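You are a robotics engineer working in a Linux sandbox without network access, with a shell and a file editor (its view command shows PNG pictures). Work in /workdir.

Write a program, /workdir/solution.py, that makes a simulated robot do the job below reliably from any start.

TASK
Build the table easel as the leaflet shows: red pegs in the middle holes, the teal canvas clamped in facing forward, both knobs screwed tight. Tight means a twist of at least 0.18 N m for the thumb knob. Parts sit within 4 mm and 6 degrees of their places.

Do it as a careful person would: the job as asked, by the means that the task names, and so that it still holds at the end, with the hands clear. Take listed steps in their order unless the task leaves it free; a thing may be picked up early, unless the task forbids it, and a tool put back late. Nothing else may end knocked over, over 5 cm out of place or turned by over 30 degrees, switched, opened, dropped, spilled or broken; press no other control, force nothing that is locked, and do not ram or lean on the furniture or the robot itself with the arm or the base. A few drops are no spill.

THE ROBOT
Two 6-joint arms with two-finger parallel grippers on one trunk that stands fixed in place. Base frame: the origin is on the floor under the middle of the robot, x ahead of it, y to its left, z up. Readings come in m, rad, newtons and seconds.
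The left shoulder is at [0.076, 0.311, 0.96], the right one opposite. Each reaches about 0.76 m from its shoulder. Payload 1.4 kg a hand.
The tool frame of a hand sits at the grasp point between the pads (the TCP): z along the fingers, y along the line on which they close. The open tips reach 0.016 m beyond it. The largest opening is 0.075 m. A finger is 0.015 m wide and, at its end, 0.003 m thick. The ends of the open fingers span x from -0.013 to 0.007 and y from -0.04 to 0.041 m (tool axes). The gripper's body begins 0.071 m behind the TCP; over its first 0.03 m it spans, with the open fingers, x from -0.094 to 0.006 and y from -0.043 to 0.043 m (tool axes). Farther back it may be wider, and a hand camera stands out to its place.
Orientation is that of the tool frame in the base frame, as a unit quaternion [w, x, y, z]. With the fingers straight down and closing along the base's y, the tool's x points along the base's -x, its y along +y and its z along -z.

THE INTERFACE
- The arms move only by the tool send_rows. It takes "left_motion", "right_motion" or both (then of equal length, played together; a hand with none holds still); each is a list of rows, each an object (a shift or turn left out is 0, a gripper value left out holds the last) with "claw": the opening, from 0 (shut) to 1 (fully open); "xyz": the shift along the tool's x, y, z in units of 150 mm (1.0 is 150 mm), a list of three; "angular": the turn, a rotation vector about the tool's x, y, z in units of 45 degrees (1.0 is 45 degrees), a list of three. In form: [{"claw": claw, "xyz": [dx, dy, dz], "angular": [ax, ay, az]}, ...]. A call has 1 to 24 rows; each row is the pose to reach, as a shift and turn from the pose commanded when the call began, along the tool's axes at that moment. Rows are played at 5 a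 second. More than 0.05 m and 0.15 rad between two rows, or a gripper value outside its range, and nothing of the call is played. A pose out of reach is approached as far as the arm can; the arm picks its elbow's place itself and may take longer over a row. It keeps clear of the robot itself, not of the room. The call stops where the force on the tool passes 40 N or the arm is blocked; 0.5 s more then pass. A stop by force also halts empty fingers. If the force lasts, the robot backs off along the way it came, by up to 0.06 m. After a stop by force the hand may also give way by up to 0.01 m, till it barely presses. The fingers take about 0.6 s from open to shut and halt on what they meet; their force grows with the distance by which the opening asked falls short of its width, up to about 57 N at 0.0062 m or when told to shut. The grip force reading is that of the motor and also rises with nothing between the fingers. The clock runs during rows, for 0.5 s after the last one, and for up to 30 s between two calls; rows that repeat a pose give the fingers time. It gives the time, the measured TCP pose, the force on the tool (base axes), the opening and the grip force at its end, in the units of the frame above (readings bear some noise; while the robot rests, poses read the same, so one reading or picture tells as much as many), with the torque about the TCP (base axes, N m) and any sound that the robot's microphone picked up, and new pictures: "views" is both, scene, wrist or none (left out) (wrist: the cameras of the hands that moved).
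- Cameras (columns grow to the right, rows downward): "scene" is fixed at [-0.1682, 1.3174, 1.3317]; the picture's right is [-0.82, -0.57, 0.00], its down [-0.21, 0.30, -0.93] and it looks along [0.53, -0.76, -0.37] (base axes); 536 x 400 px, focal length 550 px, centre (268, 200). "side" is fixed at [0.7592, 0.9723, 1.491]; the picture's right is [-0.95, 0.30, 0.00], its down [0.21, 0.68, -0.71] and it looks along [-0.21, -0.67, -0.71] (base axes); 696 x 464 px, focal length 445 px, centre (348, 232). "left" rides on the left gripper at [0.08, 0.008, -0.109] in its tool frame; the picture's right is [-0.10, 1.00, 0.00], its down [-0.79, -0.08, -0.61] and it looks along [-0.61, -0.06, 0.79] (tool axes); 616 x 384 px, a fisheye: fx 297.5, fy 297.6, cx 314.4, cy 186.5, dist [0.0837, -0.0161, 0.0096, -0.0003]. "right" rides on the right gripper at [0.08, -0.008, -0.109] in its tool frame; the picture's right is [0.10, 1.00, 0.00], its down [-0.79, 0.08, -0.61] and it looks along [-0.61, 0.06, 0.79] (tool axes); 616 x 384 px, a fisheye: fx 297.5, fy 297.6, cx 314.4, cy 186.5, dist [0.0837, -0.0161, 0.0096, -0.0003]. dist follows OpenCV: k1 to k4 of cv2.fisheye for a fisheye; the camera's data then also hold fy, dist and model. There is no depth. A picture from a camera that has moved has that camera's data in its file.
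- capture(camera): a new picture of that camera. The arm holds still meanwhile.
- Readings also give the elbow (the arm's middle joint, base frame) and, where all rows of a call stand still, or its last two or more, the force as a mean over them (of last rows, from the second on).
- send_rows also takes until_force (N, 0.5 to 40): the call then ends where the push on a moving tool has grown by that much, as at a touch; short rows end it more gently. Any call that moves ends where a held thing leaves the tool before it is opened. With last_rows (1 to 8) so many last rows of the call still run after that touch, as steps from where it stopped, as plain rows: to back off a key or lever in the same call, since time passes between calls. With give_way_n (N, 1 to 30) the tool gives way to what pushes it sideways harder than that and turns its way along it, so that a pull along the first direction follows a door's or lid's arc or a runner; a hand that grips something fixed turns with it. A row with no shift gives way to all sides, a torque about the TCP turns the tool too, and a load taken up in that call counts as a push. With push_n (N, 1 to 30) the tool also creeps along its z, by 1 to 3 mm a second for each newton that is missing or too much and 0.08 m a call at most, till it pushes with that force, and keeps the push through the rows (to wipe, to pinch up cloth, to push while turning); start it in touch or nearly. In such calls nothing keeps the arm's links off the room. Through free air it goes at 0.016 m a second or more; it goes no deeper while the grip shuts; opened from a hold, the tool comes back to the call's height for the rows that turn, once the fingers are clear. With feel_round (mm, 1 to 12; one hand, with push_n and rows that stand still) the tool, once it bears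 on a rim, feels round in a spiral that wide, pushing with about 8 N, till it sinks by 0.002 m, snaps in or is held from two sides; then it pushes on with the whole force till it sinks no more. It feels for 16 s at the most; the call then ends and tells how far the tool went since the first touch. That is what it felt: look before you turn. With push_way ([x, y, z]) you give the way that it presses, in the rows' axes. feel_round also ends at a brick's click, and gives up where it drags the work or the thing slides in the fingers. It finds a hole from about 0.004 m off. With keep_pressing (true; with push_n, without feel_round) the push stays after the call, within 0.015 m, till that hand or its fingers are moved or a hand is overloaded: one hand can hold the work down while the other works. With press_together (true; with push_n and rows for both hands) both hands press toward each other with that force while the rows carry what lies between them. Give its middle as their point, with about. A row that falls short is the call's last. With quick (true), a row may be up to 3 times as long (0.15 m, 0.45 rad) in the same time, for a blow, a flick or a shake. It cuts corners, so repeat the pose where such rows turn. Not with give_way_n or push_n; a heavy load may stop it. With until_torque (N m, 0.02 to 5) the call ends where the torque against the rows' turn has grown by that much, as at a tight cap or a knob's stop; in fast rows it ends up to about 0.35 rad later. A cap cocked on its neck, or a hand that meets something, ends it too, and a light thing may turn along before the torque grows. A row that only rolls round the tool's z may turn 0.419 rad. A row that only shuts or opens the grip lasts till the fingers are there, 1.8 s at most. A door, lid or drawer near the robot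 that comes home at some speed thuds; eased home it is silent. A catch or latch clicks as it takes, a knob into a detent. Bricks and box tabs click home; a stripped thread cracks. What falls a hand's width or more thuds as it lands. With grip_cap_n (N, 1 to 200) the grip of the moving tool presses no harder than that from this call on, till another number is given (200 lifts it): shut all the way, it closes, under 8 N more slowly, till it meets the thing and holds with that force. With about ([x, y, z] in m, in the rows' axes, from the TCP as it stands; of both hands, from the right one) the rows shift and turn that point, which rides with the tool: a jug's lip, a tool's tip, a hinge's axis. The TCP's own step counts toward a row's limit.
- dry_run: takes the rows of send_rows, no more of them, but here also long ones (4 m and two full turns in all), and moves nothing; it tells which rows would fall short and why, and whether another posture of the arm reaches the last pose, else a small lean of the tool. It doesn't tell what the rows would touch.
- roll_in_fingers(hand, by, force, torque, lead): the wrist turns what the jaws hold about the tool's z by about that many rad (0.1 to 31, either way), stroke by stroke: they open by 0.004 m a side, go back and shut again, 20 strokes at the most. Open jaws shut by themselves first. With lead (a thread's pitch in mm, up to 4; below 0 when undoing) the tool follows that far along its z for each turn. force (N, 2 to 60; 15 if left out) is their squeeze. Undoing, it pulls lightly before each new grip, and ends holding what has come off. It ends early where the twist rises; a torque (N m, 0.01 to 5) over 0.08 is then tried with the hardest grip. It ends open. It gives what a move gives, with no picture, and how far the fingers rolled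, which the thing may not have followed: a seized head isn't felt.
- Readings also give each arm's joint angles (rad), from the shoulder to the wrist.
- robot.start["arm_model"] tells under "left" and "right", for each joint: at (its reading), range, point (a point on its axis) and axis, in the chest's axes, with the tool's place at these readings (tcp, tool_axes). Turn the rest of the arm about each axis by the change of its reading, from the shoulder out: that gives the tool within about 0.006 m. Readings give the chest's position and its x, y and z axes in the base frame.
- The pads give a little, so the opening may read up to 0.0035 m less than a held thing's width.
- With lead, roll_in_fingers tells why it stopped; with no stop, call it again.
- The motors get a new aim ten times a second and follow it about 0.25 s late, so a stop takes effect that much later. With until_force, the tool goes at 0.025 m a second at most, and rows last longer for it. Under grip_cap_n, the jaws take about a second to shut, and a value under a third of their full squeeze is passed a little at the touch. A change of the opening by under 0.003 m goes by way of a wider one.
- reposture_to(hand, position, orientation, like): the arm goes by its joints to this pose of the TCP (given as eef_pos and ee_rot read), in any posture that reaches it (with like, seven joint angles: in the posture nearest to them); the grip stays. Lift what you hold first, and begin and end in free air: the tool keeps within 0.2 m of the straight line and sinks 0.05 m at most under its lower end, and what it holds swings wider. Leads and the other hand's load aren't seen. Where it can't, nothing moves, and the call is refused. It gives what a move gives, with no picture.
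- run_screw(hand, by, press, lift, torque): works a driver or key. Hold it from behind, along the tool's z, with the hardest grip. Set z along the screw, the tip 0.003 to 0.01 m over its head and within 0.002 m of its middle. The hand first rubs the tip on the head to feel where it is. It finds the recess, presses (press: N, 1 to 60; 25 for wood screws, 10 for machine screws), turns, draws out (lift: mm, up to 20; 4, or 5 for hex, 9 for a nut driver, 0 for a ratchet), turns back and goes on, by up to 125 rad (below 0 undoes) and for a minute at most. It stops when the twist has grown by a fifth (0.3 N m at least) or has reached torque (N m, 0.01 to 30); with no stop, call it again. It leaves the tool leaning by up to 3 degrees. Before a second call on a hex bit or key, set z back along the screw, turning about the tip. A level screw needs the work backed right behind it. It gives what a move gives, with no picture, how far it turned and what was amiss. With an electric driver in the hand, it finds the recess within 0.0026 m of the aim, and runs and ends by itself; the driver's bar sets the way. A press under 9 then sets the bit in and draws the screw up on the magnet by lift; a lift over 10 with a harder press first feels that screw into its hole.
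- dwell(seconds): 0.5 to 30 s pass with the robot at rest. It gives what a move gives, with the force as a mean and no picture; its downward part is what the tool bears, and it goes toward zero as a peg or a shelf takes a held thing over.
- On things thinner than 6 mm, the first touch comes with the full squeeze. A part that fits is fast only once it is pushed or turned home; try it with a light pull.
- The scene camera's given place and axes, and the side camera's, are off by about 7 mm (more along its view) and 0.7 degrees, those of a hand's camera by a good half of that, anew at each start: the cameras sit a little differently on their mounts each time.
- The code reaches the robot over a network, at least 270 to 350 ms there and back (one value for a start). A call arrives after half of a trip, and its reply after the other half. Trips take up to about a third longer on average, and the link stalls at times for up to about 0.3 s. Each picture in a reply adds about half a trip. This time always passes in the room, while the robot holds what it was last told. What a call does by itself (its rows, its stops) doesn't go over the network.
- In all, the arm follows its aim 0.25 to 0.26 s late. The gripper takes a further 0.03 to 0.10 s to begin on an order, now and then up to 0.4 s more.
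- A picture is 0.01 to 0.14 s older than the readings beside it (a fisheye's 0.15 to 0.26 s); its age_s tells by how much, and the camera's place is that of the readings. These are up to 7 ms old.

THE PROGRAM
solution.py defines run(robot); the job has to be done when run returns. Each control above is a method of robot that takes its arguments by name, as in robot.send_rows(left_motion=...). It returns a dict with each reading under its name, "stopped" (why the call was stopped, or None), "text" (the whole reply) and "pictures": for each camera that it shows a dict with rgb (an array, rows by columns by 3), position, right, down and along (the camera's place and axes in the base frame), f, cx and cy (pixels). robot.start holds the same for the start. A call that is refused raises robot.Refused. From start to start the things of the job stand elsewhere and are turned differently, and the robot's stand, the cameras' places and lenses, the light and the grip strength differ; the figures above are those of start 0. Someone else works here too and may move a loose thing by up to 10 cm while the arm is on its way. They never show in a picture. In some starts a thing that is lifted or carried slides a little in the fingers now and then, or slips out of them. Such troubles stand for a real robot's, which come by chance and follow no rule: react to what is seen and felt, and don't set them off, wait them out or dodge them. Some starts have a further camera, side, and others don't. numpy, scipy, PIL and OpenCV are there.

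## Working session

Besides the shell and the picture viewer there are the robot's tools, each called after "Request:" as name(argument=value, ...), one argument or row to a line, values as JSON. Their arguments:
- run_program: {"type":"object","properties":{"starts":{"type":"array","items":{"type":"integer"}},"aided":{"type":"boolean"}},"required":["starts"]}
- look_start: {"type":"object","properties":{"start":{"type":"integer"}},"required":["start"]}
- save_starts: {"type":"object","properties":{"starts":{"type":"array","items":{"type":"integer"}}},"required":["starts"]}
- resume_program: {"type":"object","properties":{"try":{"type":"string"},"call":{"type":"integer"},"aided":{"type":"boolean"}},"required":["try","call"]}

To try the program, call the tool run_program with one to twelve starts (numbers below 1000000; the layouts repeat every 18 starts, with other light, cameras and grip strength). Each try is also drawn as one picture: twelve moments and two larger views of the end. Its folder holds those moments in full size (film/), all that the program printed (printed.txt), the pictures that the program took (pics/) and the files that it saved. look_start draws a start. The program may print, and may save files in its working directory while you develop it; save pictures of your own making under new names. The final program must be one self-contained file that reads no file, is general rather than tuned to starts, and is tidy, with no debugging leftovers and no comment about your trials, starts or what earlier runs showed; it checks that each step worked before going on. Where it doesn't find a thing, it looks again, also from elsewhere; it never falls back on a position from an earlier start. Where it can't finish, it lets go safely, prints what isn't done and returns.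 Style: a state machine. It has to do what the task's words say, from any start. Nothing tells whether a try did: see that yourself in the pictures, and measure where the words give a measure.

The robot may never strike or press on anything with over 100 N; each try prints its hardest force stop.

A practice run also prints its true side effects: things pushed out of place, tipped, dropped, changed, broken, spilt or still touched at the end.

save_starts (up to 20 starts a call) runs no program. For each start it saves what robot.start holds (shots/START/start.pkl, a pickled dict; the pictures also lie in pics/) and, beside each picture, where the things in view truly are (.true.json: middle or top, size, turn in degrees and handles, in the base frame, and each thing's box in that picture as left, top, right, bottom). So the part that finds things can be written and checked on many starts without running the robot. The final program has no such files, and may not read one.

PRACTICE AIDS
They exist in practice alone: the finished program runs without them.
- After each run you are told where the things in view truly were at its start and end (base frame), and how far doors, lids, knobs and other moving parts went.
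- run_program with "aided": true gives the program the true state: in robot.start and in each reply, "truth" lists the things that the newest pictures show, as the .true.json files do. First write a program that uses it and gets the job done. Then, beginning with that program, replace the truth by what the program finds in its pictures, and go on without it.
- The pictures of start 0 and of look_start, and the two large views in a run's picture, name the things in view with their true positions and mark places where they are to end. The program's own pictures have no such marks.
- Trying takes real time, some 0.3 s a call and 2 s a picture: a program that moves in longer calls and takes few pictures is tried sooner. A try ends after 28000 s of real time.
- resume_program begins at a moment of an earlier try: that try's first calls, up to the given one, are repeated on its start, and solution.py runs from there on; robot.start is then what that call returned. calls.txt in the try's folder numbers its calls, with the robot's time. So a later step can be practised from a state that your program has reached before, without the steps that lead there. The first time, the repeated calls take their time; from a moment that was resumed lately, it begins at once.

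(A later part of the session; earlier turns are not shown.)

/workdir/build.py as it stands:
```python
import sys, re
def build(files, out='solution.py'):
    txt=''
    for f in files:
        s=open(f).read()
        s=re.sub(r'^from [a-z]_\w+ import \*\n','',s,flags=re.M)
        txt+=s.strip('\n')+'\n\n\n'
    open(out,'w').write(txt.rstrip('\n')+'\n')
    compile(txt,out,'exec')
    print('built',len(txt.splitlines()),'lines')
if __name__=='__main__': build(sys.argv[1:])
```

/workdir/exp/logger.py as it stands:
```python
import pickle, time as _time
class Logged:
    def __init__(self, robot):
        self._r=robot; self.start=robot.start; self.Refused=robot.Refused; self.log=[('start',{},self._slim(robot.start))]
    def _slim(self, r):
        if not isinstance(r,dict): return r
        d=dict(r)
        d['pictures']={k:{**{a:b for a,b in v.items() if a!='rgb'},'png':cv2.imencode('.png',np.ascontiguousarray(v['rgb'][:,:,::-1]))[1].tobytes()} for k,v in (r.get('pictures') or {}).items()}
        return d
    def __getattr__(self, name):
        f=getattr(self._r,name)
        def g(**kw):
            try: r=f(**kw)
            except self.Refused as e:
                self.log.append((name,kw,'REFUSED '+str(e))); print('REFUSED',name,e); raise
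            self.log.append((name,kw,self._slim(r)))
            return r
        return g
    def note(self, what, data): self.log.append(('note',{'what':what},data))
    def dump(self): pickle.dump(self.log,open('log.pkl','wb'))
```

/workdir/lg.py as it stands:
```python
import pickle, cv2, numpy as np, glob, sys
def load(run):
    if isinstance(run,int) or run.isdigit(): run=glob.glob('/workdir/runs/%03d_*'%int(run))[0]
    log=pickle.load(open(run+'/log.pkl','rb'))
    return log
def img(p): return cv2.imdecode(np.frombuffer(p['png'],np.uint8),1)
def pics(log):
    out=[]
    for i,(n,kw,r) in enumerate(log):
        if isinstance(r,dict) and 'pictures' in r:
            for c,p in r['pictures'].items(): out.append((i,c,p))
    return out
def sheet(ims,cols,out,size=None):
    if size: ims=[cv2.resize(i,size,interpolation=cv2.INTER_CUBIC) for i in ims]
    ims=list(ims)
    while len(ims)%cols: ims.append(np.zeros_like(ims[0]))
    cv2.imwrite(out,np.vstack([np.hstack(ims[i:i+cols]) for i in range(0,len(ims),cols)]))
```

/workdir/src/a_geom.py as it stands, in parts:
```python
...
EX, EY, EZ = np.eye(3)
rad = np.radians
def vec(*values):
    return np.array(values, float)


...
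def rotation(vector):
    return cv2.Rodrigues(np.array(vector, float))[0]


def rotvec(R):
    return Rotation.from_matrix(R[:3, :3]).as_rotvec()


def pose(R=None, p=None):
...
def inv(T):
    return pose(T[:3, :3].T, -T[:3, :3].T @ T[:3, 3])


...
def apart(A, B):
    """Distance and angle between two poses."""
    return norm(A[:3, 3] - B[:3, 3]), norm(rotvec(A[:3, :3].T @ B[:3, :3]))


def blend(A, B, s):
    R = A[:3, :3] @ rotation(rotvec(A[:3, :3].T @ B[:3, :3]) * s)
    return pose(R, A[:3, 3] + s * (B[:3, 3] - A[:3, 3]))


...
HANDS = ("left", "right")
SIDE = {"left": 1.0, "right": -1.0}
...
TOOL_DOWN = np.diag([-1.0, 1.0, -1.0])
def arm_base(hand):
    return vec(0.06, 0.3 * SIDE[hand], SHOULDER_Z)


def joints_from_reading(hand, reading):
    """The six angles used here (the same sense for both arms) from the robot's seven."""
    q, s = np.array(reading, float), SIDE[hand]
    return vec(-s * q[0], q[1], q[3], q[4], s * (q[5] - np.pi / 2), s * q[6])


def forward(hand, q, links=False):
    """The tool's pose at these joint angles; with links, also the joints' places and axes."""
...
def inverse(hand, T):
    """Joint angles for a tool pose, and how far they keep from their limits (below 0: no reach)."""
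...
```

View /workdir/tmp/a.png

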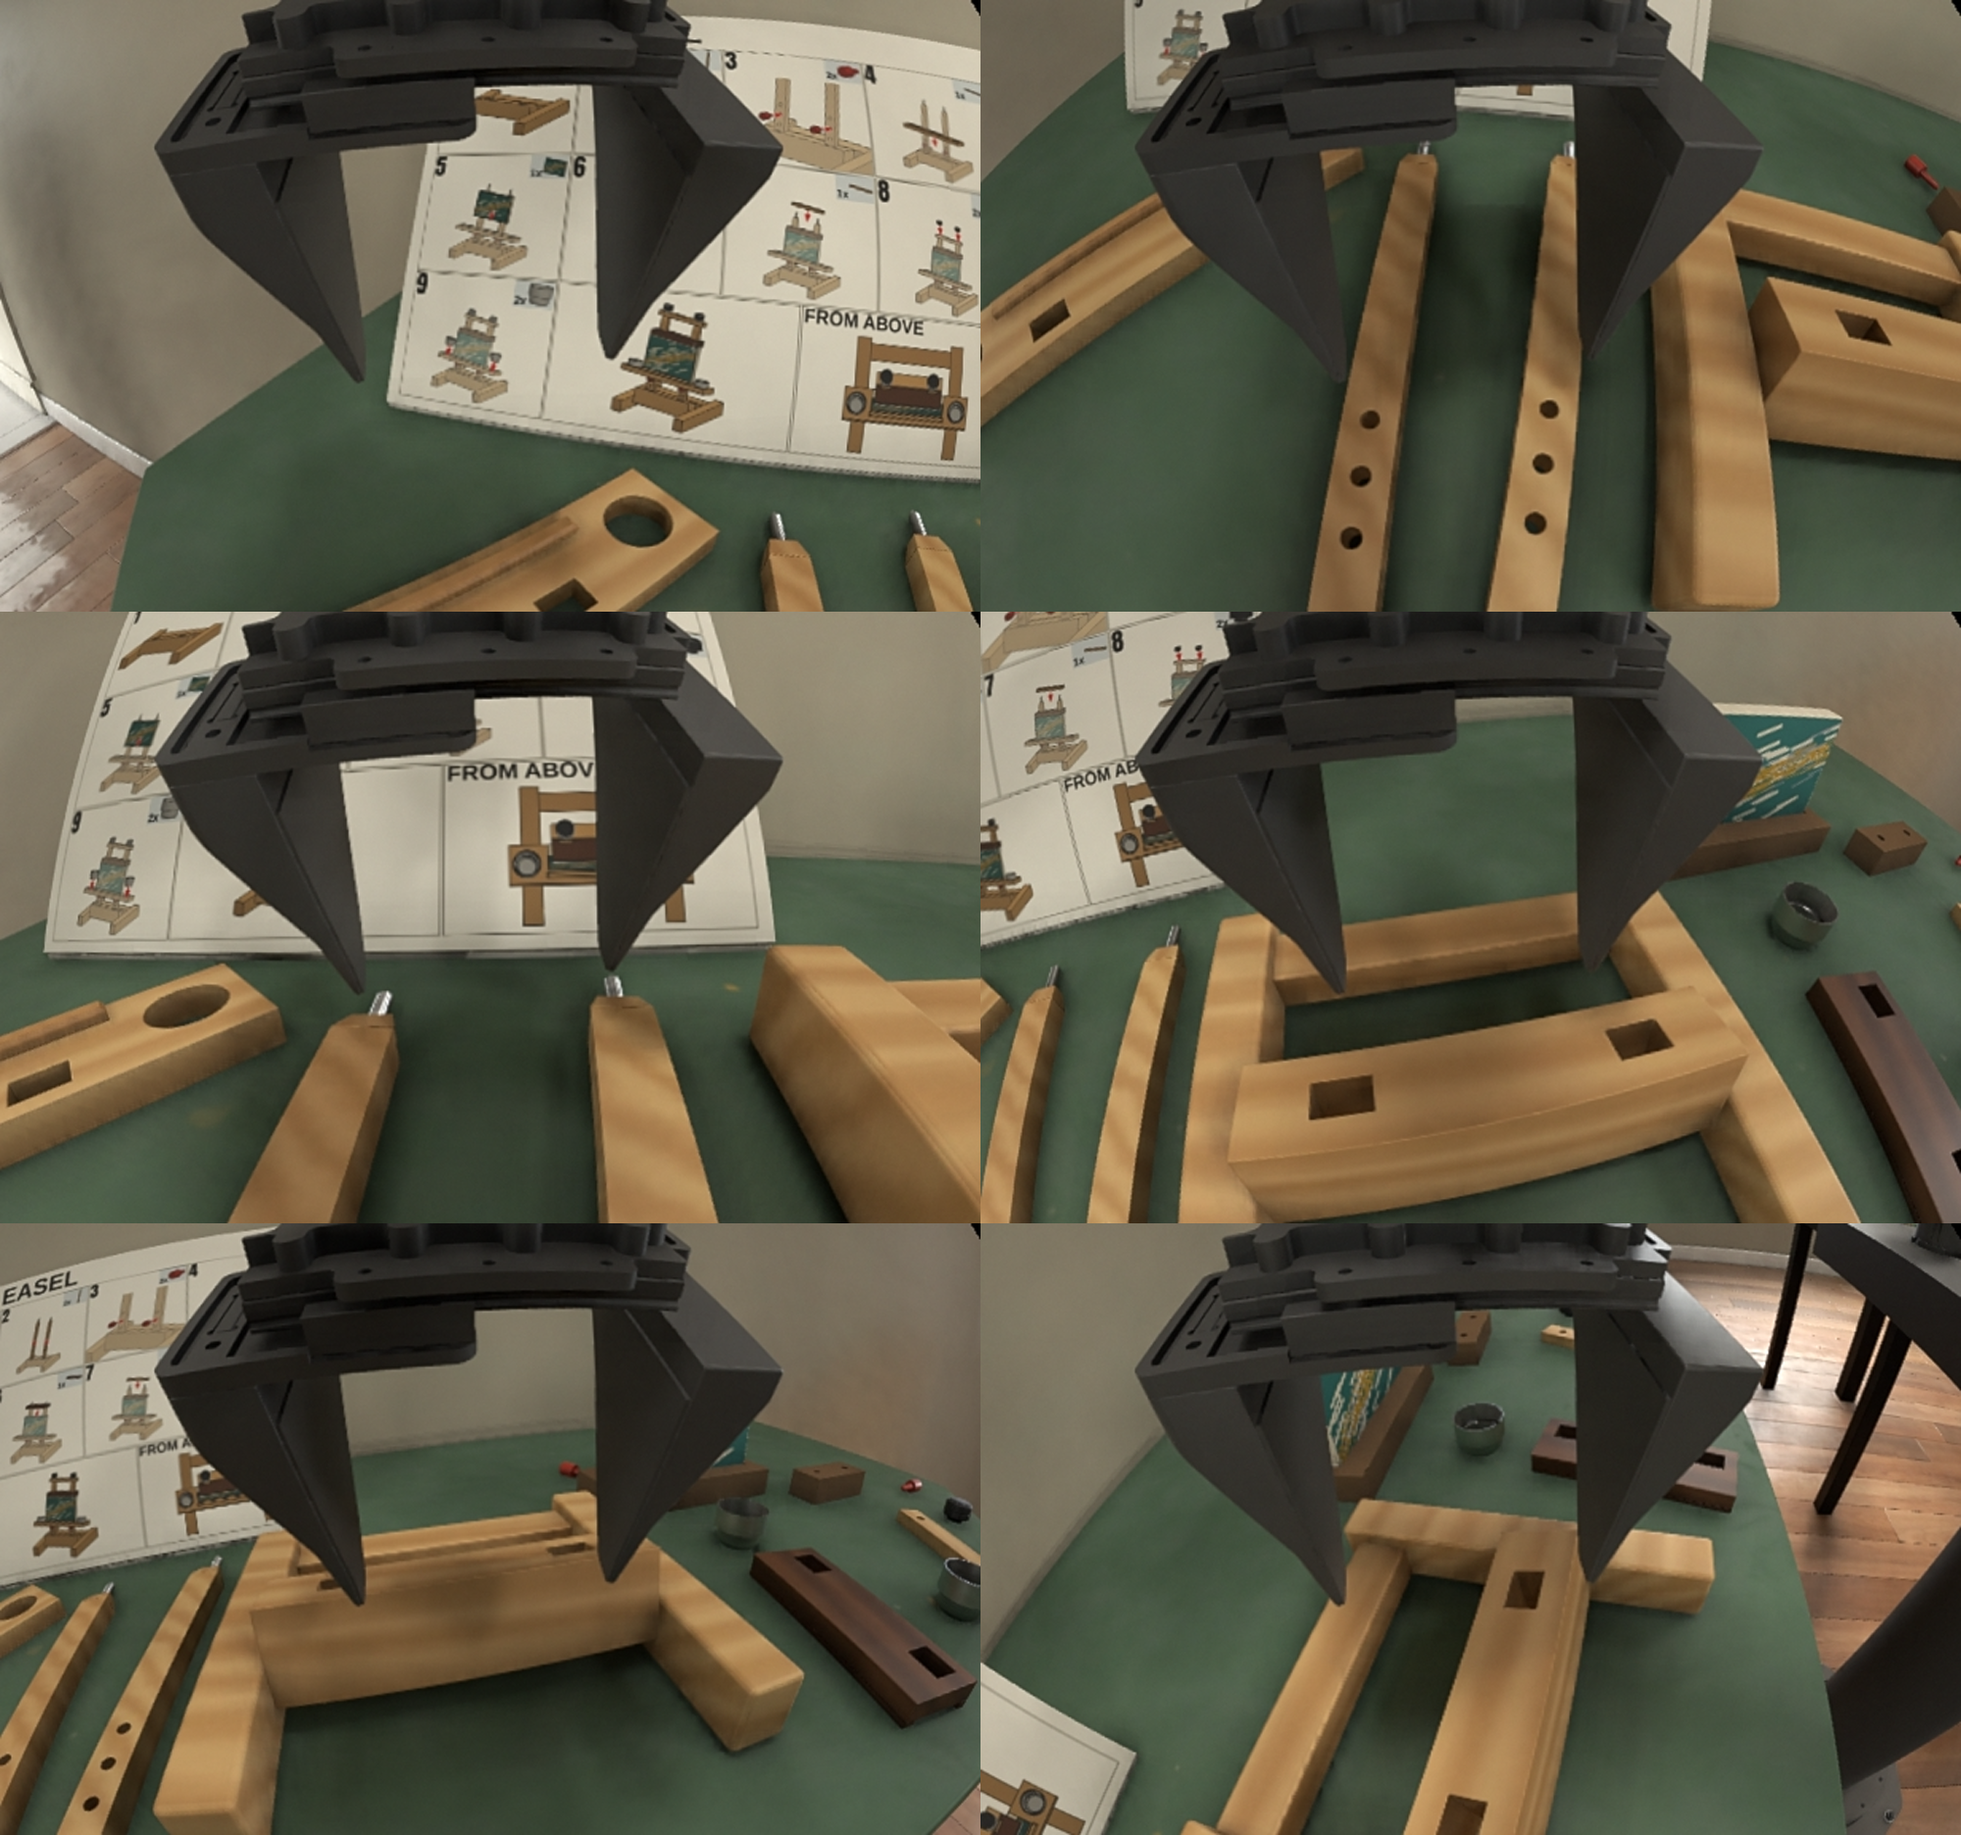

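View /workdir/tmp/b.png

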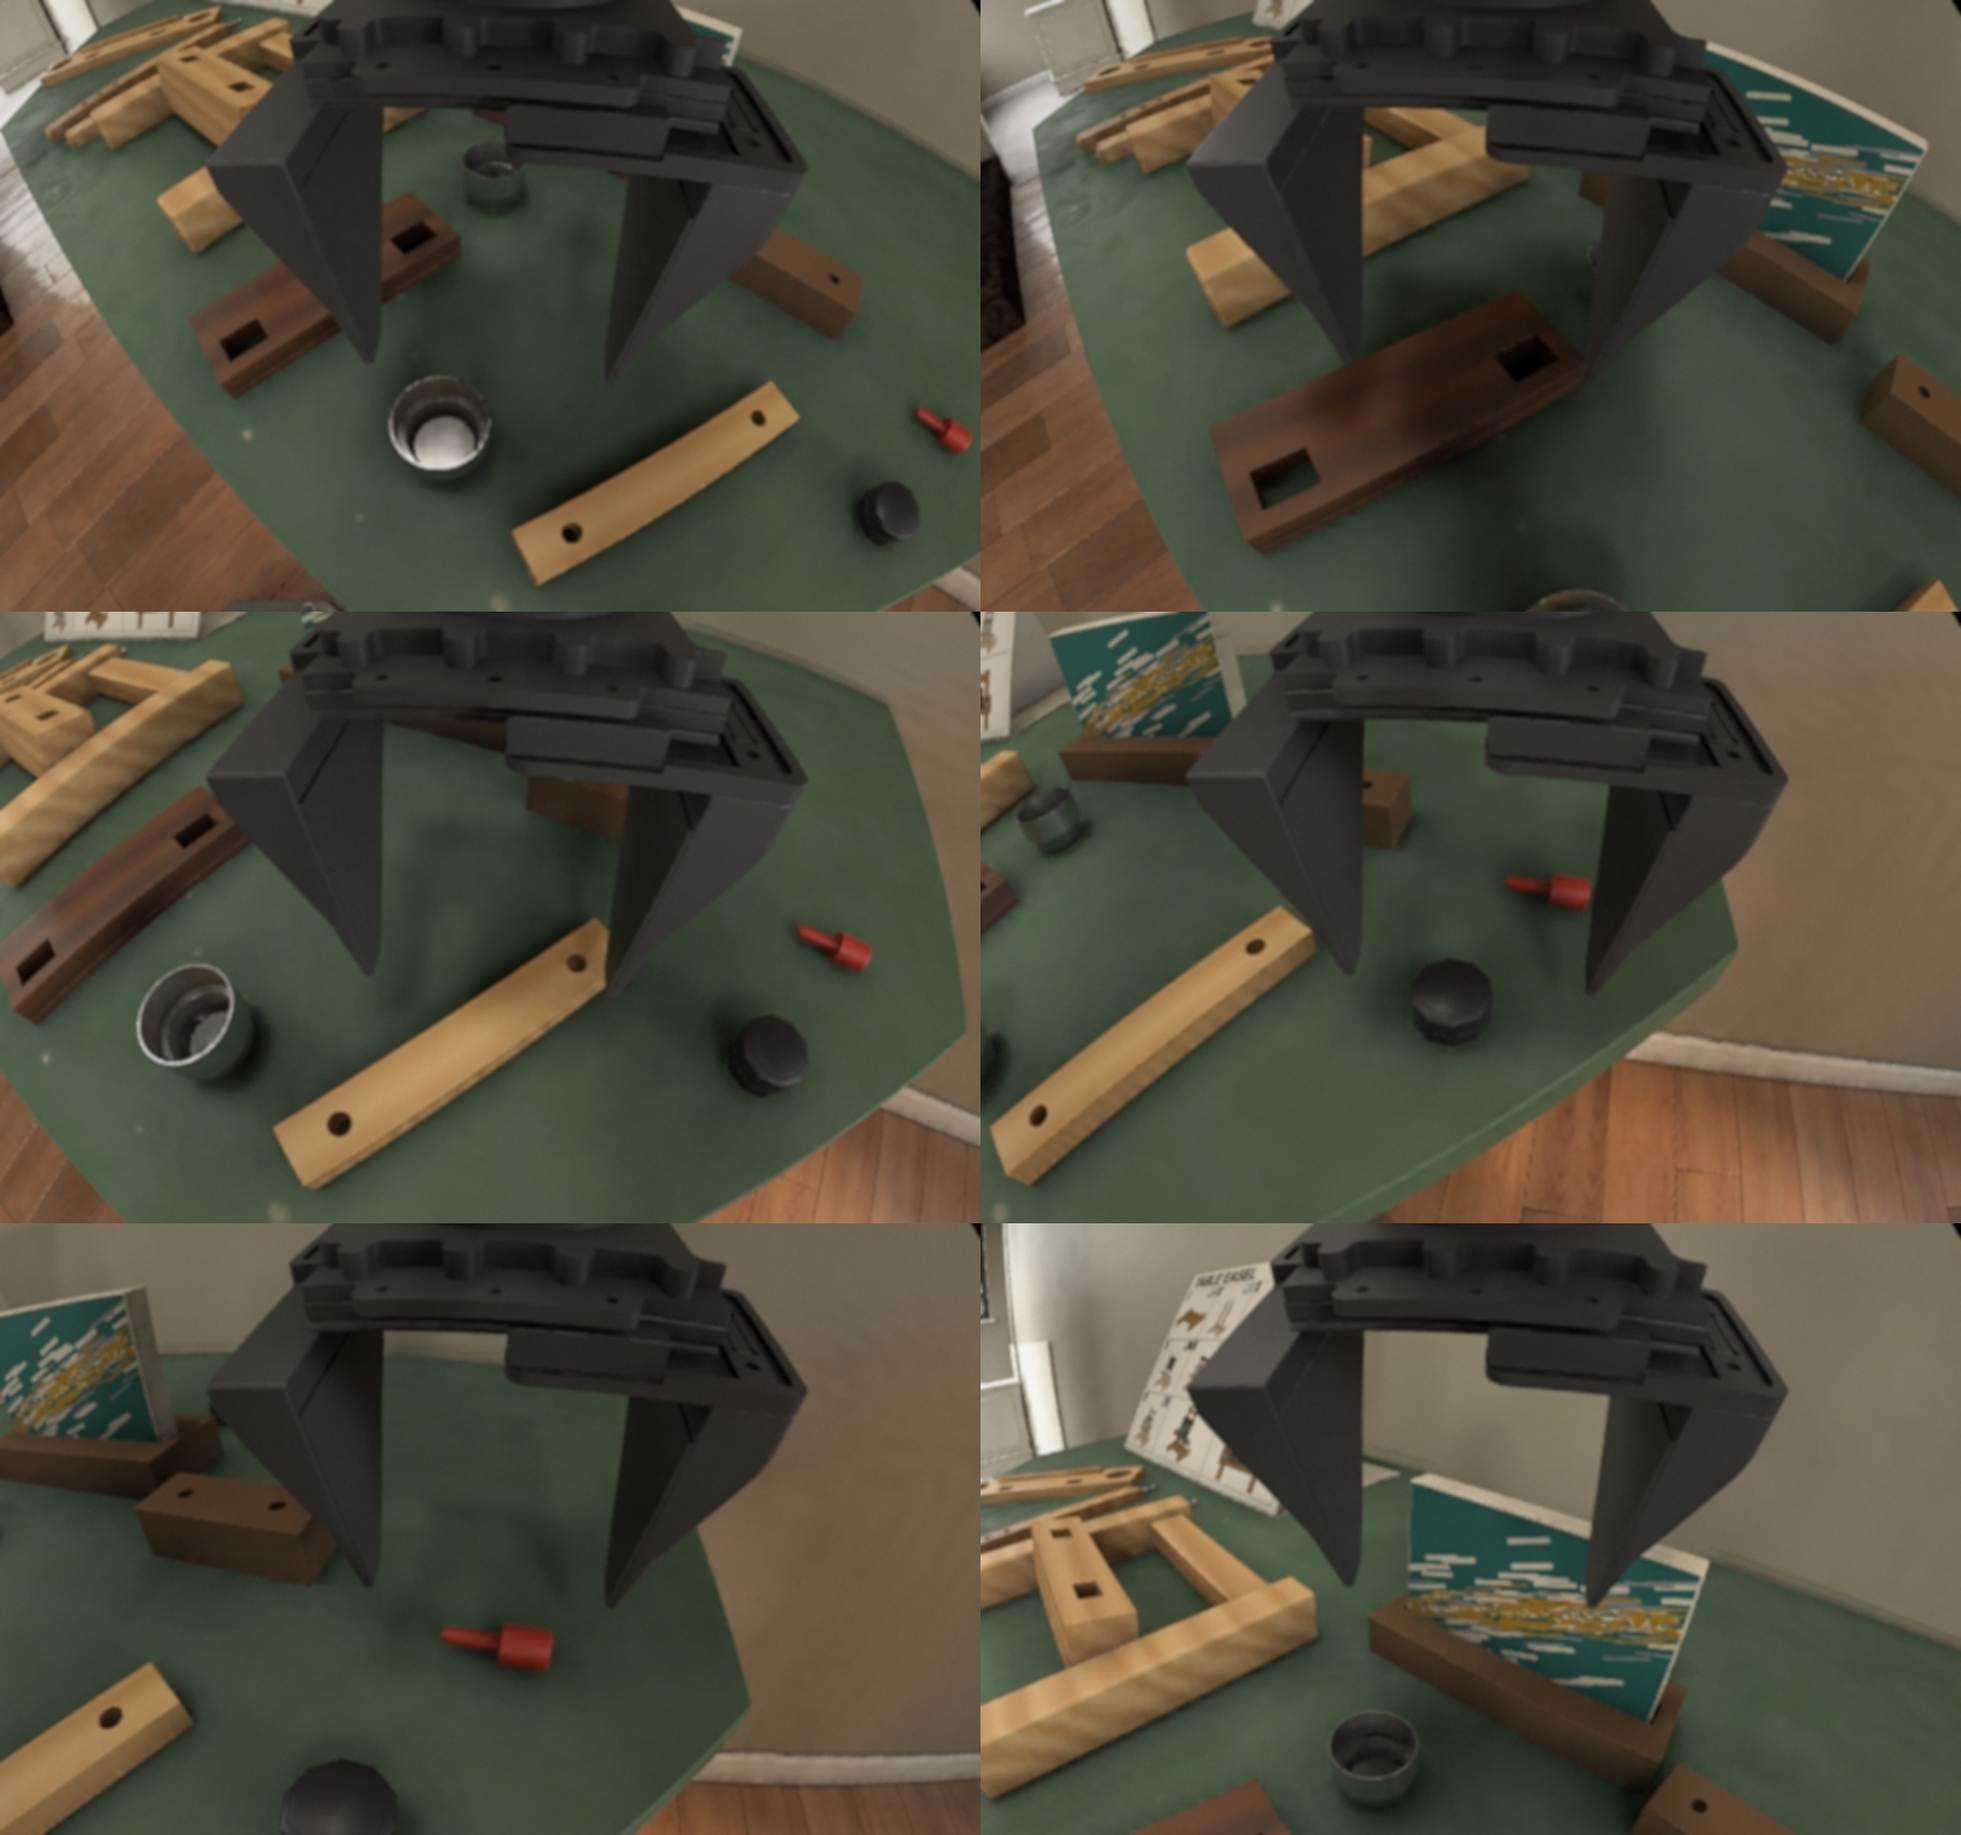

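```bash
cd /workdir; cat > t2.py <<'EOF'
import sys; sys.path.insert(0,'src')
from a_geom import *
from lg import *
np.set_printoptions(precision=1,suppress=True,linewidth=200,formatter={'float':lambda x:'%6.1f'%x})
log=load(3)
def meas(r,h):
    q=r[h+'_ee_rot']; return pose(Rotation.from_quat([*q[1:],q[0]]).as_matrix(),r[h+'_eef_pos'])
cmd={h:meas(log[0][2],h) for h in HANDS}
qp={h:inverse(h,cmd[h])[0] for h in HANDS}
for n,kw,r in log[1:]:
    if n=='reposture_to':
        h=kw['hand'];q=kw['orientation'];cmd[h]=pose(Rotation.from_quat([*q[1:],q[0]]).as_matrix(),kw['position'])
    elif n=='send_rows':
        h=[k for k in kw if 'motion' in k][0][:-7]; row=kw[h+'_motion'][-1]
        cmd[h]=cmd[h]@pose(rotation(np.array(row['angular'])*np.pi/4),np.array(row['xyz'])*0.15)
    else: continue
    qc=inverse(h,cmd[h])[0]; qm=joints_from_reading(h,r[h+'_joint angles'])
    print(h[0],'move',(qc-qp[h])*100,' lag mrad',(qc-qm)*1000)
    qp[h]=qc
EOF
python3 t2.py
```

```text
l move [ -19.7   20.3    4.6  -76.8   -1.8   60.4]  lag mrad [  -0.9   17.7    4.4  -14.1    6.8    5.0]
l move [ -11.6   76.8 -123.3   39.6    0.0   -0.0]  lag mrad [  -3.3   23.2   -8.6   22.5    4.8    0.0]
l move [   3.2    0.4   17.1  -29.7    0.0   -0.0]  lag mrad [   5.8  -14.8   19.1  -11.3    4.8    2.0]
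l move [ -15.9   -2.8    8.7    4.6    0.0    0.0]  lag mrad [  -1.1  -10.1   -2.3    6.1   -2.2   -2.0]
l move [  29.6    6.4   -4.3  -10.8   -0.0    0.0]  lag mrad [   0.6   22.5  -14.7    6.6   -0.2    2.0]
l move [   3.0    3.1   -5.1   19.4    0.0   -0.0]  lag mrad [   6.9   23.3  -21.2   25.9   -5.2    0.0]
l move [  -6.2    2.9   19.6  -13.8   -0.0   -0.0]  lag mrad [  -3.6   17.5  -16.1    4.8   -2.2   -0.0]
l move [  14.5   13.4  -29.3   31.6    0.0   -0.0]  lag mrad [   1.9    8.9    5.8    3.7   -2.2    2.0]
l move [ -33.3  -22.4   45.2    5.1    0.0    0.0]  lag mrad [  -1.0  -20.4    7.2   12.8   -3.2    3.0]
l move [  -5.8   -0.8   13.2  -73.4    0.0   -0.0]  lag mrad [  -2.6   -5.5   -4.2   -2.5    1.8   -2.0]
l move [ -18.7   -0.6  -35.7   71.2   -0.0    0.0]  lag mrad [  -2.0    7.7   12.9    2.2   -2.2   -2.0]
l move [ -16.5   -7.8   22.3   -5.8   -0.0    0.0]  lag mrad [  -1.1  -14.2    5.0   -4.7   -0.2   -3.0]
l move [  -3.2  -60.3  107.4  -82.0    0.0    0.0]  lag mrad [  -5.4  -20.5   15.0  -13.5   -0.2   -3.0]
l move [  -9.9   41.1  -79.2   73.0    1.4  -96.6]  lag mrad [  -5.1   17.8  -17.7   13.5    7.0  -10.4]
l move [  25.0   -3.0    5.2   -2.2   -2.9  193.2]  lag mrad [   4.5  -23.0   11.1   -6.4   -5.6    9.2]
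l move [ -49.0   24.9  -30.5    5.5    1.4  -96.5]  lag mrad [  -4.9   12.9   -6.0    8.1    4.8   -5.0]
l move [  82.3  -66.9   57.4    9.5   -0.0   -0.0]  lag mrad [   2.1   -7.1  -12.8   13.0   -5.2   -5.0]
r move [  -7.7   64.0  -71.6    9.4   -1.3   55.1]  lag mrad [  -8.1   24.9  -29.7   23.4   -4.8    7.0]
r move [   5.1    4.4   27.7  -32.1    0.0   -0.0]  lag mrad [   4.8   15.3    4.2   -5.9   -4.8    7.0]
r move [  13.8   26.9  -53.7    9.4    0.0    0.0]  lag mrad [   4.7   -4.1    8.2   -0.1   -3.8    7.0]
r move [ -34.8  -17.6   44.0   -9.0   -0.0    0.0]  lag mrad [   0.8   -6.6  -10.4   11.7    0.2   -2.0]
r move [ -25.0  -16.3   29.5  -30.6    0.0    0.0]  lag mrad [   0.1  -21.7   -1.6   -5.7    2.2   -3.0]
r move [  -4.6   14.0  -21.1  -10.3    0.0   -0.0]  lag mrad [  -2.1   17.3  -24.0    0.2    5.2   -3.0]
r move [  19.2   -1.9   -4.2  -11.3   -0.0   -0.0]  lag mrad [   5.1    2.3  -19.2   -3.1   -1.8    2.0]
r move [  28.3    9.8  -42.8   33.0   -0.0   -0.0]  lag mrad [   6.9   32.3  -49.2   27.9   -1.8    2.0]
r move [ -49.4  -49.3   83.9  -52.0    0.0    0.0]  lag mrad [  -5.0  -20.2    0.9   -5.2    9.2   -2.0]
r move [   0.0   29.8   12.0  -94.1   -0.0    0.0]  lag mrad [  -3.0   15.0   -8.5  -19.7    7.2   -0.0]
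r move [   0.0    5.0   -0.2   -4.8    0.0    0.0]  lag mrad [  -3.0   15.8  -10.5  -18.5    7.2   -0.0]
r move [   0.0    5.3   -0.8   -4.4    0.0    0.0]  lag mrad [  -3.0   15.5  -13.7  -15.9    7.2   -0.0]
r move [   0.0    2.7   -0.6   -2.1    0.0    0.0]  lag mrad [  -3.0   22.8   -6.2  -24.7    7.2   -0.0]
r move [   0.0    2.8   -0.8   -2.0    0.0    0.0]  lag mrad [  -3.0   43.7   -4.3  -35.6    7.2   -0.0]
r move [   0.0    2.9   -1.0   -1.9    0.0    0.0]  lag mrad [  -5.0   63.2   -0.9  -51.5    9.2   -0.0]
r move [   0.0    2.9   -1.1   -1.8    0.0    0.0]  lag mrad [  -3.0   81.4    1.9  -65.4    7.2   -0.0]
```

```bash
cd /workdir; cat > exp/common.py <<'EOF'
def quat(T):
    q=Rotation.from_matrix(T[:3,:3]).as_quat(); return [float(q[3]),*map(float,q[:3])]
def meas(r,h):
    q=r[h+'_ee_rot']; return pose(Rotation.from_quat([*q[1:],q[0]]).as_matrix(),r[h+'_eef_pos'])
def down(h,p,tilt,roll=0.0,yaw=0.0):
    d=np.array(p)-arm_base(h); a=np.arctan2(d[1],d[0])+rad(yaw)
    while True:
        T=pose(rotation(EZ*a)@rotation(-EY*rad(tilt))@TOOL_DOWN@rotation(EZ*rad(roll)),p)
        if inverse(h,T)[1]>0.1 or tilt>100: return T
        tilt+=2
class Simple:
    def __init__(s,R):
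        s.R=R; s.cmd={h:meas(R.start,h) for h in HANDS}
    def go(s,h,T,claw=None,**kw):
        d,a=apart(s.cmd[h],T); n=max(1,int(np.ceil(max(d/0.03,a/0.1))))
        while n>0:
            k=min(n,24); rows=[]
            for i in range(1,k+1):
                D=inv(s.cmd[h])@blend(s.cmd[h],T,i/n)
                rows.append({'xyz':list(map(float,D[:3,3]/0.15)),'angular':list(map(float,rotvec(D)/(np.pi/4)))})
                if claw is not None: rows[-1]['claw']=claw
            r=s.R.send_rows(**{h+'_motion':rows},**kw)
            s.cmd[h]=blend(s.cmd[h],T,k/n); n-=k
            if r['stopped']: print('STOP',r['stopped'])
        return r
    def put(s,h,T):
        r=s.R.reposture_to(hand=h,position=list(map(float,T[:3,3])),orientation=quat(T)); s.cmd[h]=T; return r
def run(robot):
    R=Logged(robot)
    np.set_printoptions(precision=1,suppress=True,linewidth=200,formatter={'float':lambda x:'%6.1f'%x})
    try: main(R)
    finally: R.dump()
EOF
cat > exp/e2.py <<'EOF'
def main(R):
    S=Simple(R); t0=_time.time()
    for h,T in (('left',down('left',(0.48,0.30,0.92),30)),('right',down('right',(0.52,-0.25,0.90),80))):
        S.put(h,T); q0=inverse(h,T)[0]
        k=0
        for st in [1]*10+[-1]*20+[1]*10+[0,0]+[0.25]*8+[-0.25]*4:
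            k+=st
            q=q0+k*vec(0.002,0.005,-0.005,0.005,0.002,0.002)
            r=S.go(h,forward(h,q))
            qm=joints_from_reading(h,r[h+'_joint angles']); qe=inverse(h,meas(r,h))[0]
            print(h[0],'cmd',(q-q0)*1000,'meas',(qm-q0)*1000,'lag',(q-qm)*1000,r[h+'_contact_force'])
        r=R.dwell(seconds=5); print('dwell',(joints_from_reading(h,r[h+'_joint angles'])-q0)*1000)
    print(_time.time()-t0)
    for h in HANDS:
        S.go(h,down(h,(0.50,0.3*SIDE[h],1.05),110))
        for c in (1,0.7,0.4,0.15,0.0):
            r=S.go(h,S.cmd[h],claw=c); R.dwell(seconds=0.5); R.capture(camera=h); print(c,r[h+'_opening'],r[h+'_grasp_force'],r['time_s'])
    R.capture(camera='scene')
    print(_time.time()-t0)
EOF
python3 build.py src/a_geom.py exp/logger.py exp/common.py exp/e2.py
```

```text
built 227 lines
```

Request:
run_program(
  starts=[4],
)

```text
start 4: the program ran to its end; ended at 163 s after 145 calls; force stops 0; side effects: none; picture: runs/004_start4/film.png
truly, at the start (base frame, m): easel foot middle [0.361, 0.294, 0.769], turned -89.0 degrees; easel upright middle [0.358, 0.444, 0.747], turned -92.0 degrees; stop peg middle [0.441, -0.023, 0.747], turned -157.0 degrees; palette cup middle [0.665, 0.0, 0.754], turned 77.0 degrees; easel upright middle [0.382, 0.509, 0.747], turned -95.0 degrees; stop peg middle [0.647, -0.088, 0.747], turned 105.0 degrees; palette cup middle [0.37, 0.019, 0.754], turned -110.0 degrees; easel ledge middle [0.416, 0.681, 0.75], turned -115.0 degrees; teal canvas middle [0.637, 0.159, 0.797], turned -91.0 degrees; canvas clamp middle [0.434, 0.114, 0.749], turned -9.0 degrees; head rail middle [0.266, -0.023, 0.746], turned 84.0 degrees; thumb knob middle [0.516, 0.029, 0.75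], turned -47.0 degrees; thumb knob middle [0.366, -0.092, 0.75], turned -59.0 degrees; peg block middle [0.462, -0.125, 0.753], turned -90.0 degrees
truly, at the end (base frame, m): easel foot middle [0.361, 0.294, 0.769], turned -89.0 degrees; easel upright middle [0.358, 0.444, 0.747], turned -92.0 degrees; stop peg middle [0.441, -0.023, 0.747], turned -157.0 degrees; palette cup middle [0.665, 0.0, 0.754], turned 77.0 degrees; easel upright middle [0.382, 0.509, 0.747], turned -95.0 degrees; stop peg middle [0.647, -0.088, 0.747], turned 105.0 degrees; palette cup middle [0.37, 0.019, 0.754], turned -110.0 degrees; easel ledge middle [0.416, 0.681, 0.75], turned -115.0 degrees; teal canvas middle [0.637, 0.159, 0.797], turned -91.0 degrees; canvas clamp middle [0.434, 0.114, 0.749], turned -9.0 degrees; head rail middle [0.266, -0.023, 0.746], turned 84.0 degrees; thumb knob middle [0.516, 0.029, 0.75], turned -47.0 degrees; thumb knob middle [0.366, -0.092, 0.75], turned -59.0 degrees; peg block middle [0.462, -0.125, 0.753], turned -90.0 degrees; easel leaflet middle [0.643, 0.53, 0.873], turned -91.0 degrees; canvas block middle [0.637, 0.159, 0.753], turned -91.0 degrees
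g [   3.3    9.3   -7.9   -0.1    2.2    5.0] [-1.1, -0.5, 0.6]
r cmd [   0.0    0.0    0.0    0.0    0.0    0.0] meas [  -2.3   -8.3    7.9    0.1   -2.2   -5.0] lag [   2.3    8.3   -7.9   -0.1    2.2    5.0] [-0.7, -0.6, 0.7]
r cmd [   0.5    1.2   -1.3    1.2    0.5    0.5] meas [  -3.3   -8.3    7.9    0.1   -2.2   -5.0] lag [   3.8    9.6   -9.2    1.2    2.7    5.5] [-0.7, -0.4, 1.4]
r cmd [   1.0    2.5   -2.5    2.5    1.0    1.0] meas [  -2.3   -6.3    7.9   -0.9   -3.2   -5.0] lag [   3.3    8.8  -10.4    3.4    4.2    6.0] [-1.8, 0.3, 1.0]
r cmd [   1.5    3.7   -3.8    3.7    1.5    1.5] meas [  -3.3    0.7    5.9    0.1   -0.2   -2.0] lag [   4.8    3.1   -9.7    3.7    1.7    3.5] [-1.2, -0.1, 0.7]
r cmd [   2.0    5.0   -5.0    5.0    2.0    2.0] meas [  -2.3    0.7    5.9    0.1   -2.2   -2.0] lag [   4.3    4.3  -10.9    4.9    4.2    4.0] [-1.0, -0.2, 1.0]
r cmd [   2.5    6.2   -6.3    6.3    2.5    2.5] meas [  -2.3    4.7    5.9   -0.9   -2.2   -2.0] lag [   4.8    1.6  -12.2    7.2    4.7    4.5] [-2.4, -0.4, 1.0]
r cmd [   3.0    7.5   -7.5    7.5    3.0    3.0] meas [  -0.3    2.7    3.9    0.1   -3.2   -3.0] lag [   3.3    4.8  -11.4    7.4    6.2    6.0] [-0.5, -0.4, 0.0]
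r cmd [   3.5    8.7   -8.8    8.8    3.5    3.5] meas [  -0.3    4.7    3.9    0.1   -2.2   -2.0] lag [   3.8    4.1  -12.7    8.7    5.7    5.5] [-0.6, -0.9, 0.7]
r cmd [   4.0   10.0  -10.0   10.0    4.0    4.0] meas [  -0.3    5.7   -3.1    0.1   -2.2   -2.0] lag [   4.3    4.3   -6.9    9.9    6.2    6.0] [-1.1, 0.4, 0.2]
r cmd [   3.5    8.7   -8.8    8.8    3.5    3.5] meas [  -0.3    4.7   -3.1    0.1   -2.2   -2.0] lag [   3.8    4.1   -5.7    8.7    5.7    5.5] [-1.6, -0.4, -0.2]
r cmd [   3.0    7.5   -7.5    7.5    3.0    3.0] meas [  -0.3    4.7   -3.1    0.1   -2.2   -2.0] lag [   3.3    2.8   -4.4    7.4    5.2    5.0] [-1.2, -0.5, -0.9]
r cmd [   2.5    6.2   -6.3    6.3    2.5    2.5] meas [  -0.3    4.7   -3.1    2.1   -2.2   -2.0] lag [   2.8    1.6   -3.2    4.2    4.7    4.5] [-0.3, -1.1, -0.6]
r cmd [   2.0    5.0   -5.0    5.0    2.0    2.0] meas [  -2.3    4.7   -3.1    2.1   -0.2   -2.0] lag [   4.3    0.3   -1.9    2.9    2.2    4.0] [0.0, 0.1, 0.0]
dwell [  -2.3    4.7   -3.1    2.1   -2.2   -2.0]
94.91363000869751
1 0.0749 0.0 131.6
0.7 0.0532 0.2 134.6
0.4 0.03 0.0 137.6
0.15 0.0108 0.0 140.6
0.0 0.0 43.8 143.7
1 0.0749 0.0 148.6
0.7 0.0533 0.1 151.6
0.4 0.0298 0.1 154.6
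0.15 0.0112 0.1 157.6
0.0 0.0002 43.8 160.6
135.84577131271362
```

```bash
cd /workdir; head -56 runs/004*/printed.txt | cut -c1-150 | awk 'NR%2==0 || NR>40'
```

```text
l cmd [   4.0   10.0  -10.0   10.0    4.0    4.0] meas [   2.0   -0.3   -6.6    8.9   -3.8    3.0] lag [   2.0   10.3   -3.4    1.1    7.8    1.0] [-2
l cmd [   8.0   20.0  -20.0   20.0    8.0    8.0] meas [   5.0    4.7   -8.6    8.9   -1.8    5.0] lag [   3.0   15.3  -11.4   11.1    9.8    3.0] [-3
l cmd [  12.0   30.0  -30.0   30.0   12.0   12.0] meas [   9.0   16.7  -16.6   18.9   -1.8    7.0] lag [   3.0   13.3  -13.4   11.1   13.8    5.0] [-1
l cmd [  16.0   40.0  -40.0   40.0   16.0   16.0] meas [  12.0   34.7  -36.6   32.9    9.2    9.0] lag [   4.0    5.3   -3.4    7.1    6.8    7.0] [-1
l cmd [  20.0   50.0  -50.0   50.0   20.0   20.0] meas [  16.0   37.7  -37.6   41.9   10.2   12.0] lag [   4.0   12.3  -12.4    8.1    9.8    8.0] [-1
l cmd [  16.0   40.0  -40.0   40.0   16.0   16.0] meas [  16.0   35.7  -39.6   43.9   12.2   14.0] lag [   0.0    4.3   -0.4   -3.9    3.8    2.0] [-0
l cmd [  12.0   30.0  -30.0   30.0   12.0   12.0] meas [  12.0   35.7  -36.6   38.9   12.2   12.0] lag [   0.0   -5.7    6.6   -8.9   -0.2    0.0] [0.
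l cmd [   8.0   20.0  -20.0   20.0    8.0    8.0] meas [  12.0   32.7  -23.6   25.9    9.2    9.0] lag [  -4.0  -12.7    3.6   -5.9   -1.2   -1.0] [3.
l cmd [   4.0   10.0  -10.0   10.0    4.0    4.0] meas [   7.0   30.7  -23.6   24.9   10.2    9.0] lag [  -3.0  -20.7   13.6  -14.9   -6.2   -5.0] [3.
l cmd [   0.0    0.0    0.0    0.0    0.0    0.0] meas [   2.0   16.7  -13.6   13.9   10.2    3.0] lag [  -2.0  -16.7   13.6  -13.9  -10.2   -3.0] [3.
l cmd [  -4.0  -10.0   10.0  -10.0   -4.0   -4.0] meas [  -0.0    2.7    5.4   -3.1    3.2    0.0] lag [  -4.0  -12.7    4.6   -6.9   -7.2   -4.0] [1.
l cmd [  -8.0  -20.0   20.0  -20.0   -8.0   -8.0] meas [  -5.0   -7.3   16.4  -14.1    0.2   -3.0] lag [  -3.0  -12.7    3.6   -5.9   -8.2   -5.0] [0.
l cmd [ -12.0  -30.0   30.0  -30.0  -12.0  -12.0] meas [  -9.0  -16.3   23.4  -22.1   -3.8   -5.0] lag [  -3.0  -13.7    6.6   -7.9   -8.2   -7.0] [-0
l cmd [ -16.0  -40.0   40.0  -40.0  -16.0  -16.0] meas [ -14.0  -21.3   26.4  -26.1   -1.8   -7.0] lag [  -2.0  -18.7   13.6  -13.9  -14.2   -9.0] [2.
l cmd [ -20.0  -50.0   50.0  -50.0  -20.0  -20.0] meas [ -17.0  -33.3   42.4  -40.1  -10.8  -10.0] lag [  -3.0  -16.7    7.6   -9.9   -9.2  -10.0] [1.
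l cmd [ -16.0  -40.0   40.0  -40.0  -16.0  -16.0] meas [ -17.0  -33.3   42.4  -40.1   -8.8  -10.0] lag [   1.0   -6.7   -2.4    0.1   -7.2   -6.0] [-0
l cmd [ -12.0  -30.0   30.0  -30.0  -12.0  -12.0] meas [ -12.0  -33.3   40.4  -38.1   -8.8  -10.0] lag [   0.0    3.3  -10.4    8.1   -3.2   -2.0] [-1
l cmd [  -8.0  -20.0   20.0  -20.0   -8.0   -8.0] meas [ -12.0  -30.3   30.4  -28.1   -8.8   -9.0] lag [   4.0   10.3  -10.4    8.1    0.8    1.0] [-1
l cmd [  -4.0  -10.0   10.0  -10.0   -4.0   -4.0] meas [ -10.0  -21.3   21.4  -17.1   -4.8   -9.0] lag [   6.0   11.3  -11.4    7.1    0.8    5.0] [-3
l cmd [   0.0    0.0    0.0    0.0    0.0    0.0] meas [  -5.0  -11.3    7.4   -7.1   -3.8   -3.0] lag [   5.0   11.3   -7.4    7.1    3.8    3.0] [-1
l cmd [   0.0    0.0    0.0    0.0    0.0    0.0] meas [  -5.0  -11.3    7.4   -7.1   -3.8   -3.0] lag [   5.0   11.3   -7.4    7.1    3.8    3.0] [-1
l cmd [   0.0    0.0    0.0    0.0    0.0    0.0] meas [  -5.0  -11.3    7.4   -7.1   -3.8   -3.0] lag [   5.0   11.3   -7.4    7.1    3.8    3.0] [-2
l cmd [   0.5    1.2   -1.2    1.2    0.5    0.5] meas [  -5.0  -11.3    7.4   -7.1   -3.8   -3.0] lag [   5.5   12.6   -8.7    8.3    4.3    3.5] [-1
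l cmd [   1.0    2.5   -2.5    2.5    1.0    1.0] meas [  -3.0   -9.3    7.4   -7.1   -3.8   -3.0] lag [   4.0   11.8   -9.9    9.6    4.8    4.0] [-2
l cmd [   1.5    3.7   -3.7    3.8    1.5    1.5] meas [  -3.0   -9.3    7.4   -7.1   -3.8   -3.0] lag [   4.5   13.1  -11.2   10.8    5.3    4.5] [-1
l cmd [   2.0    5.0   -5.0    5.0    2.0    2.0] meas [  -2.0   -9.3    5.4   -7.1   -3.8   -3.0] lag [   4.0   14.3  -10.4   12.1    5.8    5.0] [-1
l cmd [   2.5    6.2   -6.3    6.2    2.5    2.5] meas [  -2.0   -0.3   -1.6    3.9   -3.8   -3.0] lag [   4.5    6.6   -4.7    2.3    6.3    5.5] [-3
l cmd [   3.0    7.5   -7.5    7.5    3.0    3.0] meas [  -2.0   -2.3   -1.6    3.9   -3.8   -3.0] lag [   5.0    9.8   -5.9    3.6    6.8    6.0] [-1
l cmd [   3.5    8.7   -8.8    8.8    3.5    3.5] meas [  -0.0   -2.3   -1.6    3.9   -3.8   -3.0] lag [   3.5   11.1   -7.2    4.8    7.3    6.5] [-2
l cmd [   4.0   10.0  -10.0   10.0    4.0    4.0] meas [  -0.0   -2.3   -1.6    3.9   -3.8   -3.0] lag [   4.0   12.3   -8.4    6.1    7.8    7.0] [-2
l cmd [   3.5    8.7   -8.8    8.8    3.5    3.5] meas [  -0.0   -2.3   -1.6    3.9   -3.8   -3.0] lag [   3.5   11.1   -7.2    4.8    7.3    6.5] [-0
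l cmd [   3.0    7.5   -7.5    7.5    3.0    3.0] meas [  -0.0   -0.3   -1.6    3.9   -3.8   -3.0] lag [   3.0    7.8   -5.9    3.6    6.8    6.0] [-1
l cmd [   2.5    6.2   -6.3    6.2    2.5    2.5] meas [  -0.0   -0.3   -1.6    3.9   -3.8   -3.0] lag [   2.5    6.6   -4.7    2.3    6.3    5.5] [-1
l cmd [   2.0    5.0   -5.0    5.0    2.0    2.0] meas [  -0.0   -2.3   -1.6    3.9   -3.8   -3.0] lag [   2.0    7.3   -3.4    1.1    5.8    5.0] [-1
dwell [  -0.0   -0.3   -1.6    3.9   -3.8   -3.0]
r cmd [   2.0    5.0   -5.0    5.0    2.0    2.0] meas [  -3.3   -1.3   -8.1    4.1   -0.2    5.0] lag [   5.3    6.3    3.1    0.9    2.2   -3.0] [0.
```

```bash
cd /workdir; cat >> lg.py <<'EOF'
sys.path.insert(0,'/workdir/src')
from a_geom import *
def meas(r,h):
    q=r[h+'_ee_rot']; return pose(Rotation.from_quat([*q[1:],q[0]]).as_matrix(),r[h+'_eef_pos'])
def commands(log):
    cmd={h:meas(log[0][2],h) for h in HANDS}
    for i,(n,kw,r) in enumerate(log):
        if isinstance(r,str): continue
        if n=='reposture_to':
            h=kw['hand'];q=kw['orientation'];cmd[h]=pose(Rotation.from_quat([*q[1:],q[0]]).as_matrix(),kw['position'])
        elif n=='send_rows':
            h=[k for k in kw if 'motion' in k][0][:-7]; row=kw[h+'_motion'][-1]
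            cmd[h]=cmd[h]@pose(rotation(np.array(row.get('angular',[0,0,0]))*np.pi/4),np.array(row.get('xyz',[0,0,0]))*0.15)
        else: continue
        yield i,h,cmd[h],r
np.set_printoptions(precision=1,suppress=True,linewidth=200,formatter={'float':lambda x:'%6.1f'%x})
EOF
python3 - <<'EOF'
from lg import *
import matplotlib; matplotlib.use('Agg'); import matplotlib.pyplot as plt
log=load(4)
D={'left':[],'right':[]}
for i,h,c,r in commands(log):
    if i<113: D[h].append(np.r_[inverse(h,c)[0],inverse(h,meas(r,h))[0],joints_from_reading(h,r[h+'_joint angles']),c[:3,3],meas(r,h)[:3,3]])
f,a=plt.subplots(2,9,figsize=(20,7))
for k,h in enumerate(D):
    d=np.array(D[h])[:55]
    for j in range(6):
        a[k,j].plot((d[:,j]-d[0,j])*1e3,(d[:,6+j]-d[0,j])*1e3,'.-');a[k,j].plot((d[:,j]-d[0,j])*1e3,(d[:,12+j]-d[0,j])*1e3,'.');a[k,j].grid()
    for j in range(3):
        a[k,6+j].plot((d[:,18+j]-d[0,18+j])*1e3);a[k,6+j].plot((d[:,21+j]-d[0,18+j])*1e3,'.-');a[k,6+j].grid()
plt.tight_layout();plt.savefig('tmp/a.png',dpi=80)
EOF
```

```text
Traceback (most recent call last):
  File "<stdin>", line 2, in <module>
ModuleNotFoundError: No module named 'matplotlib'
```

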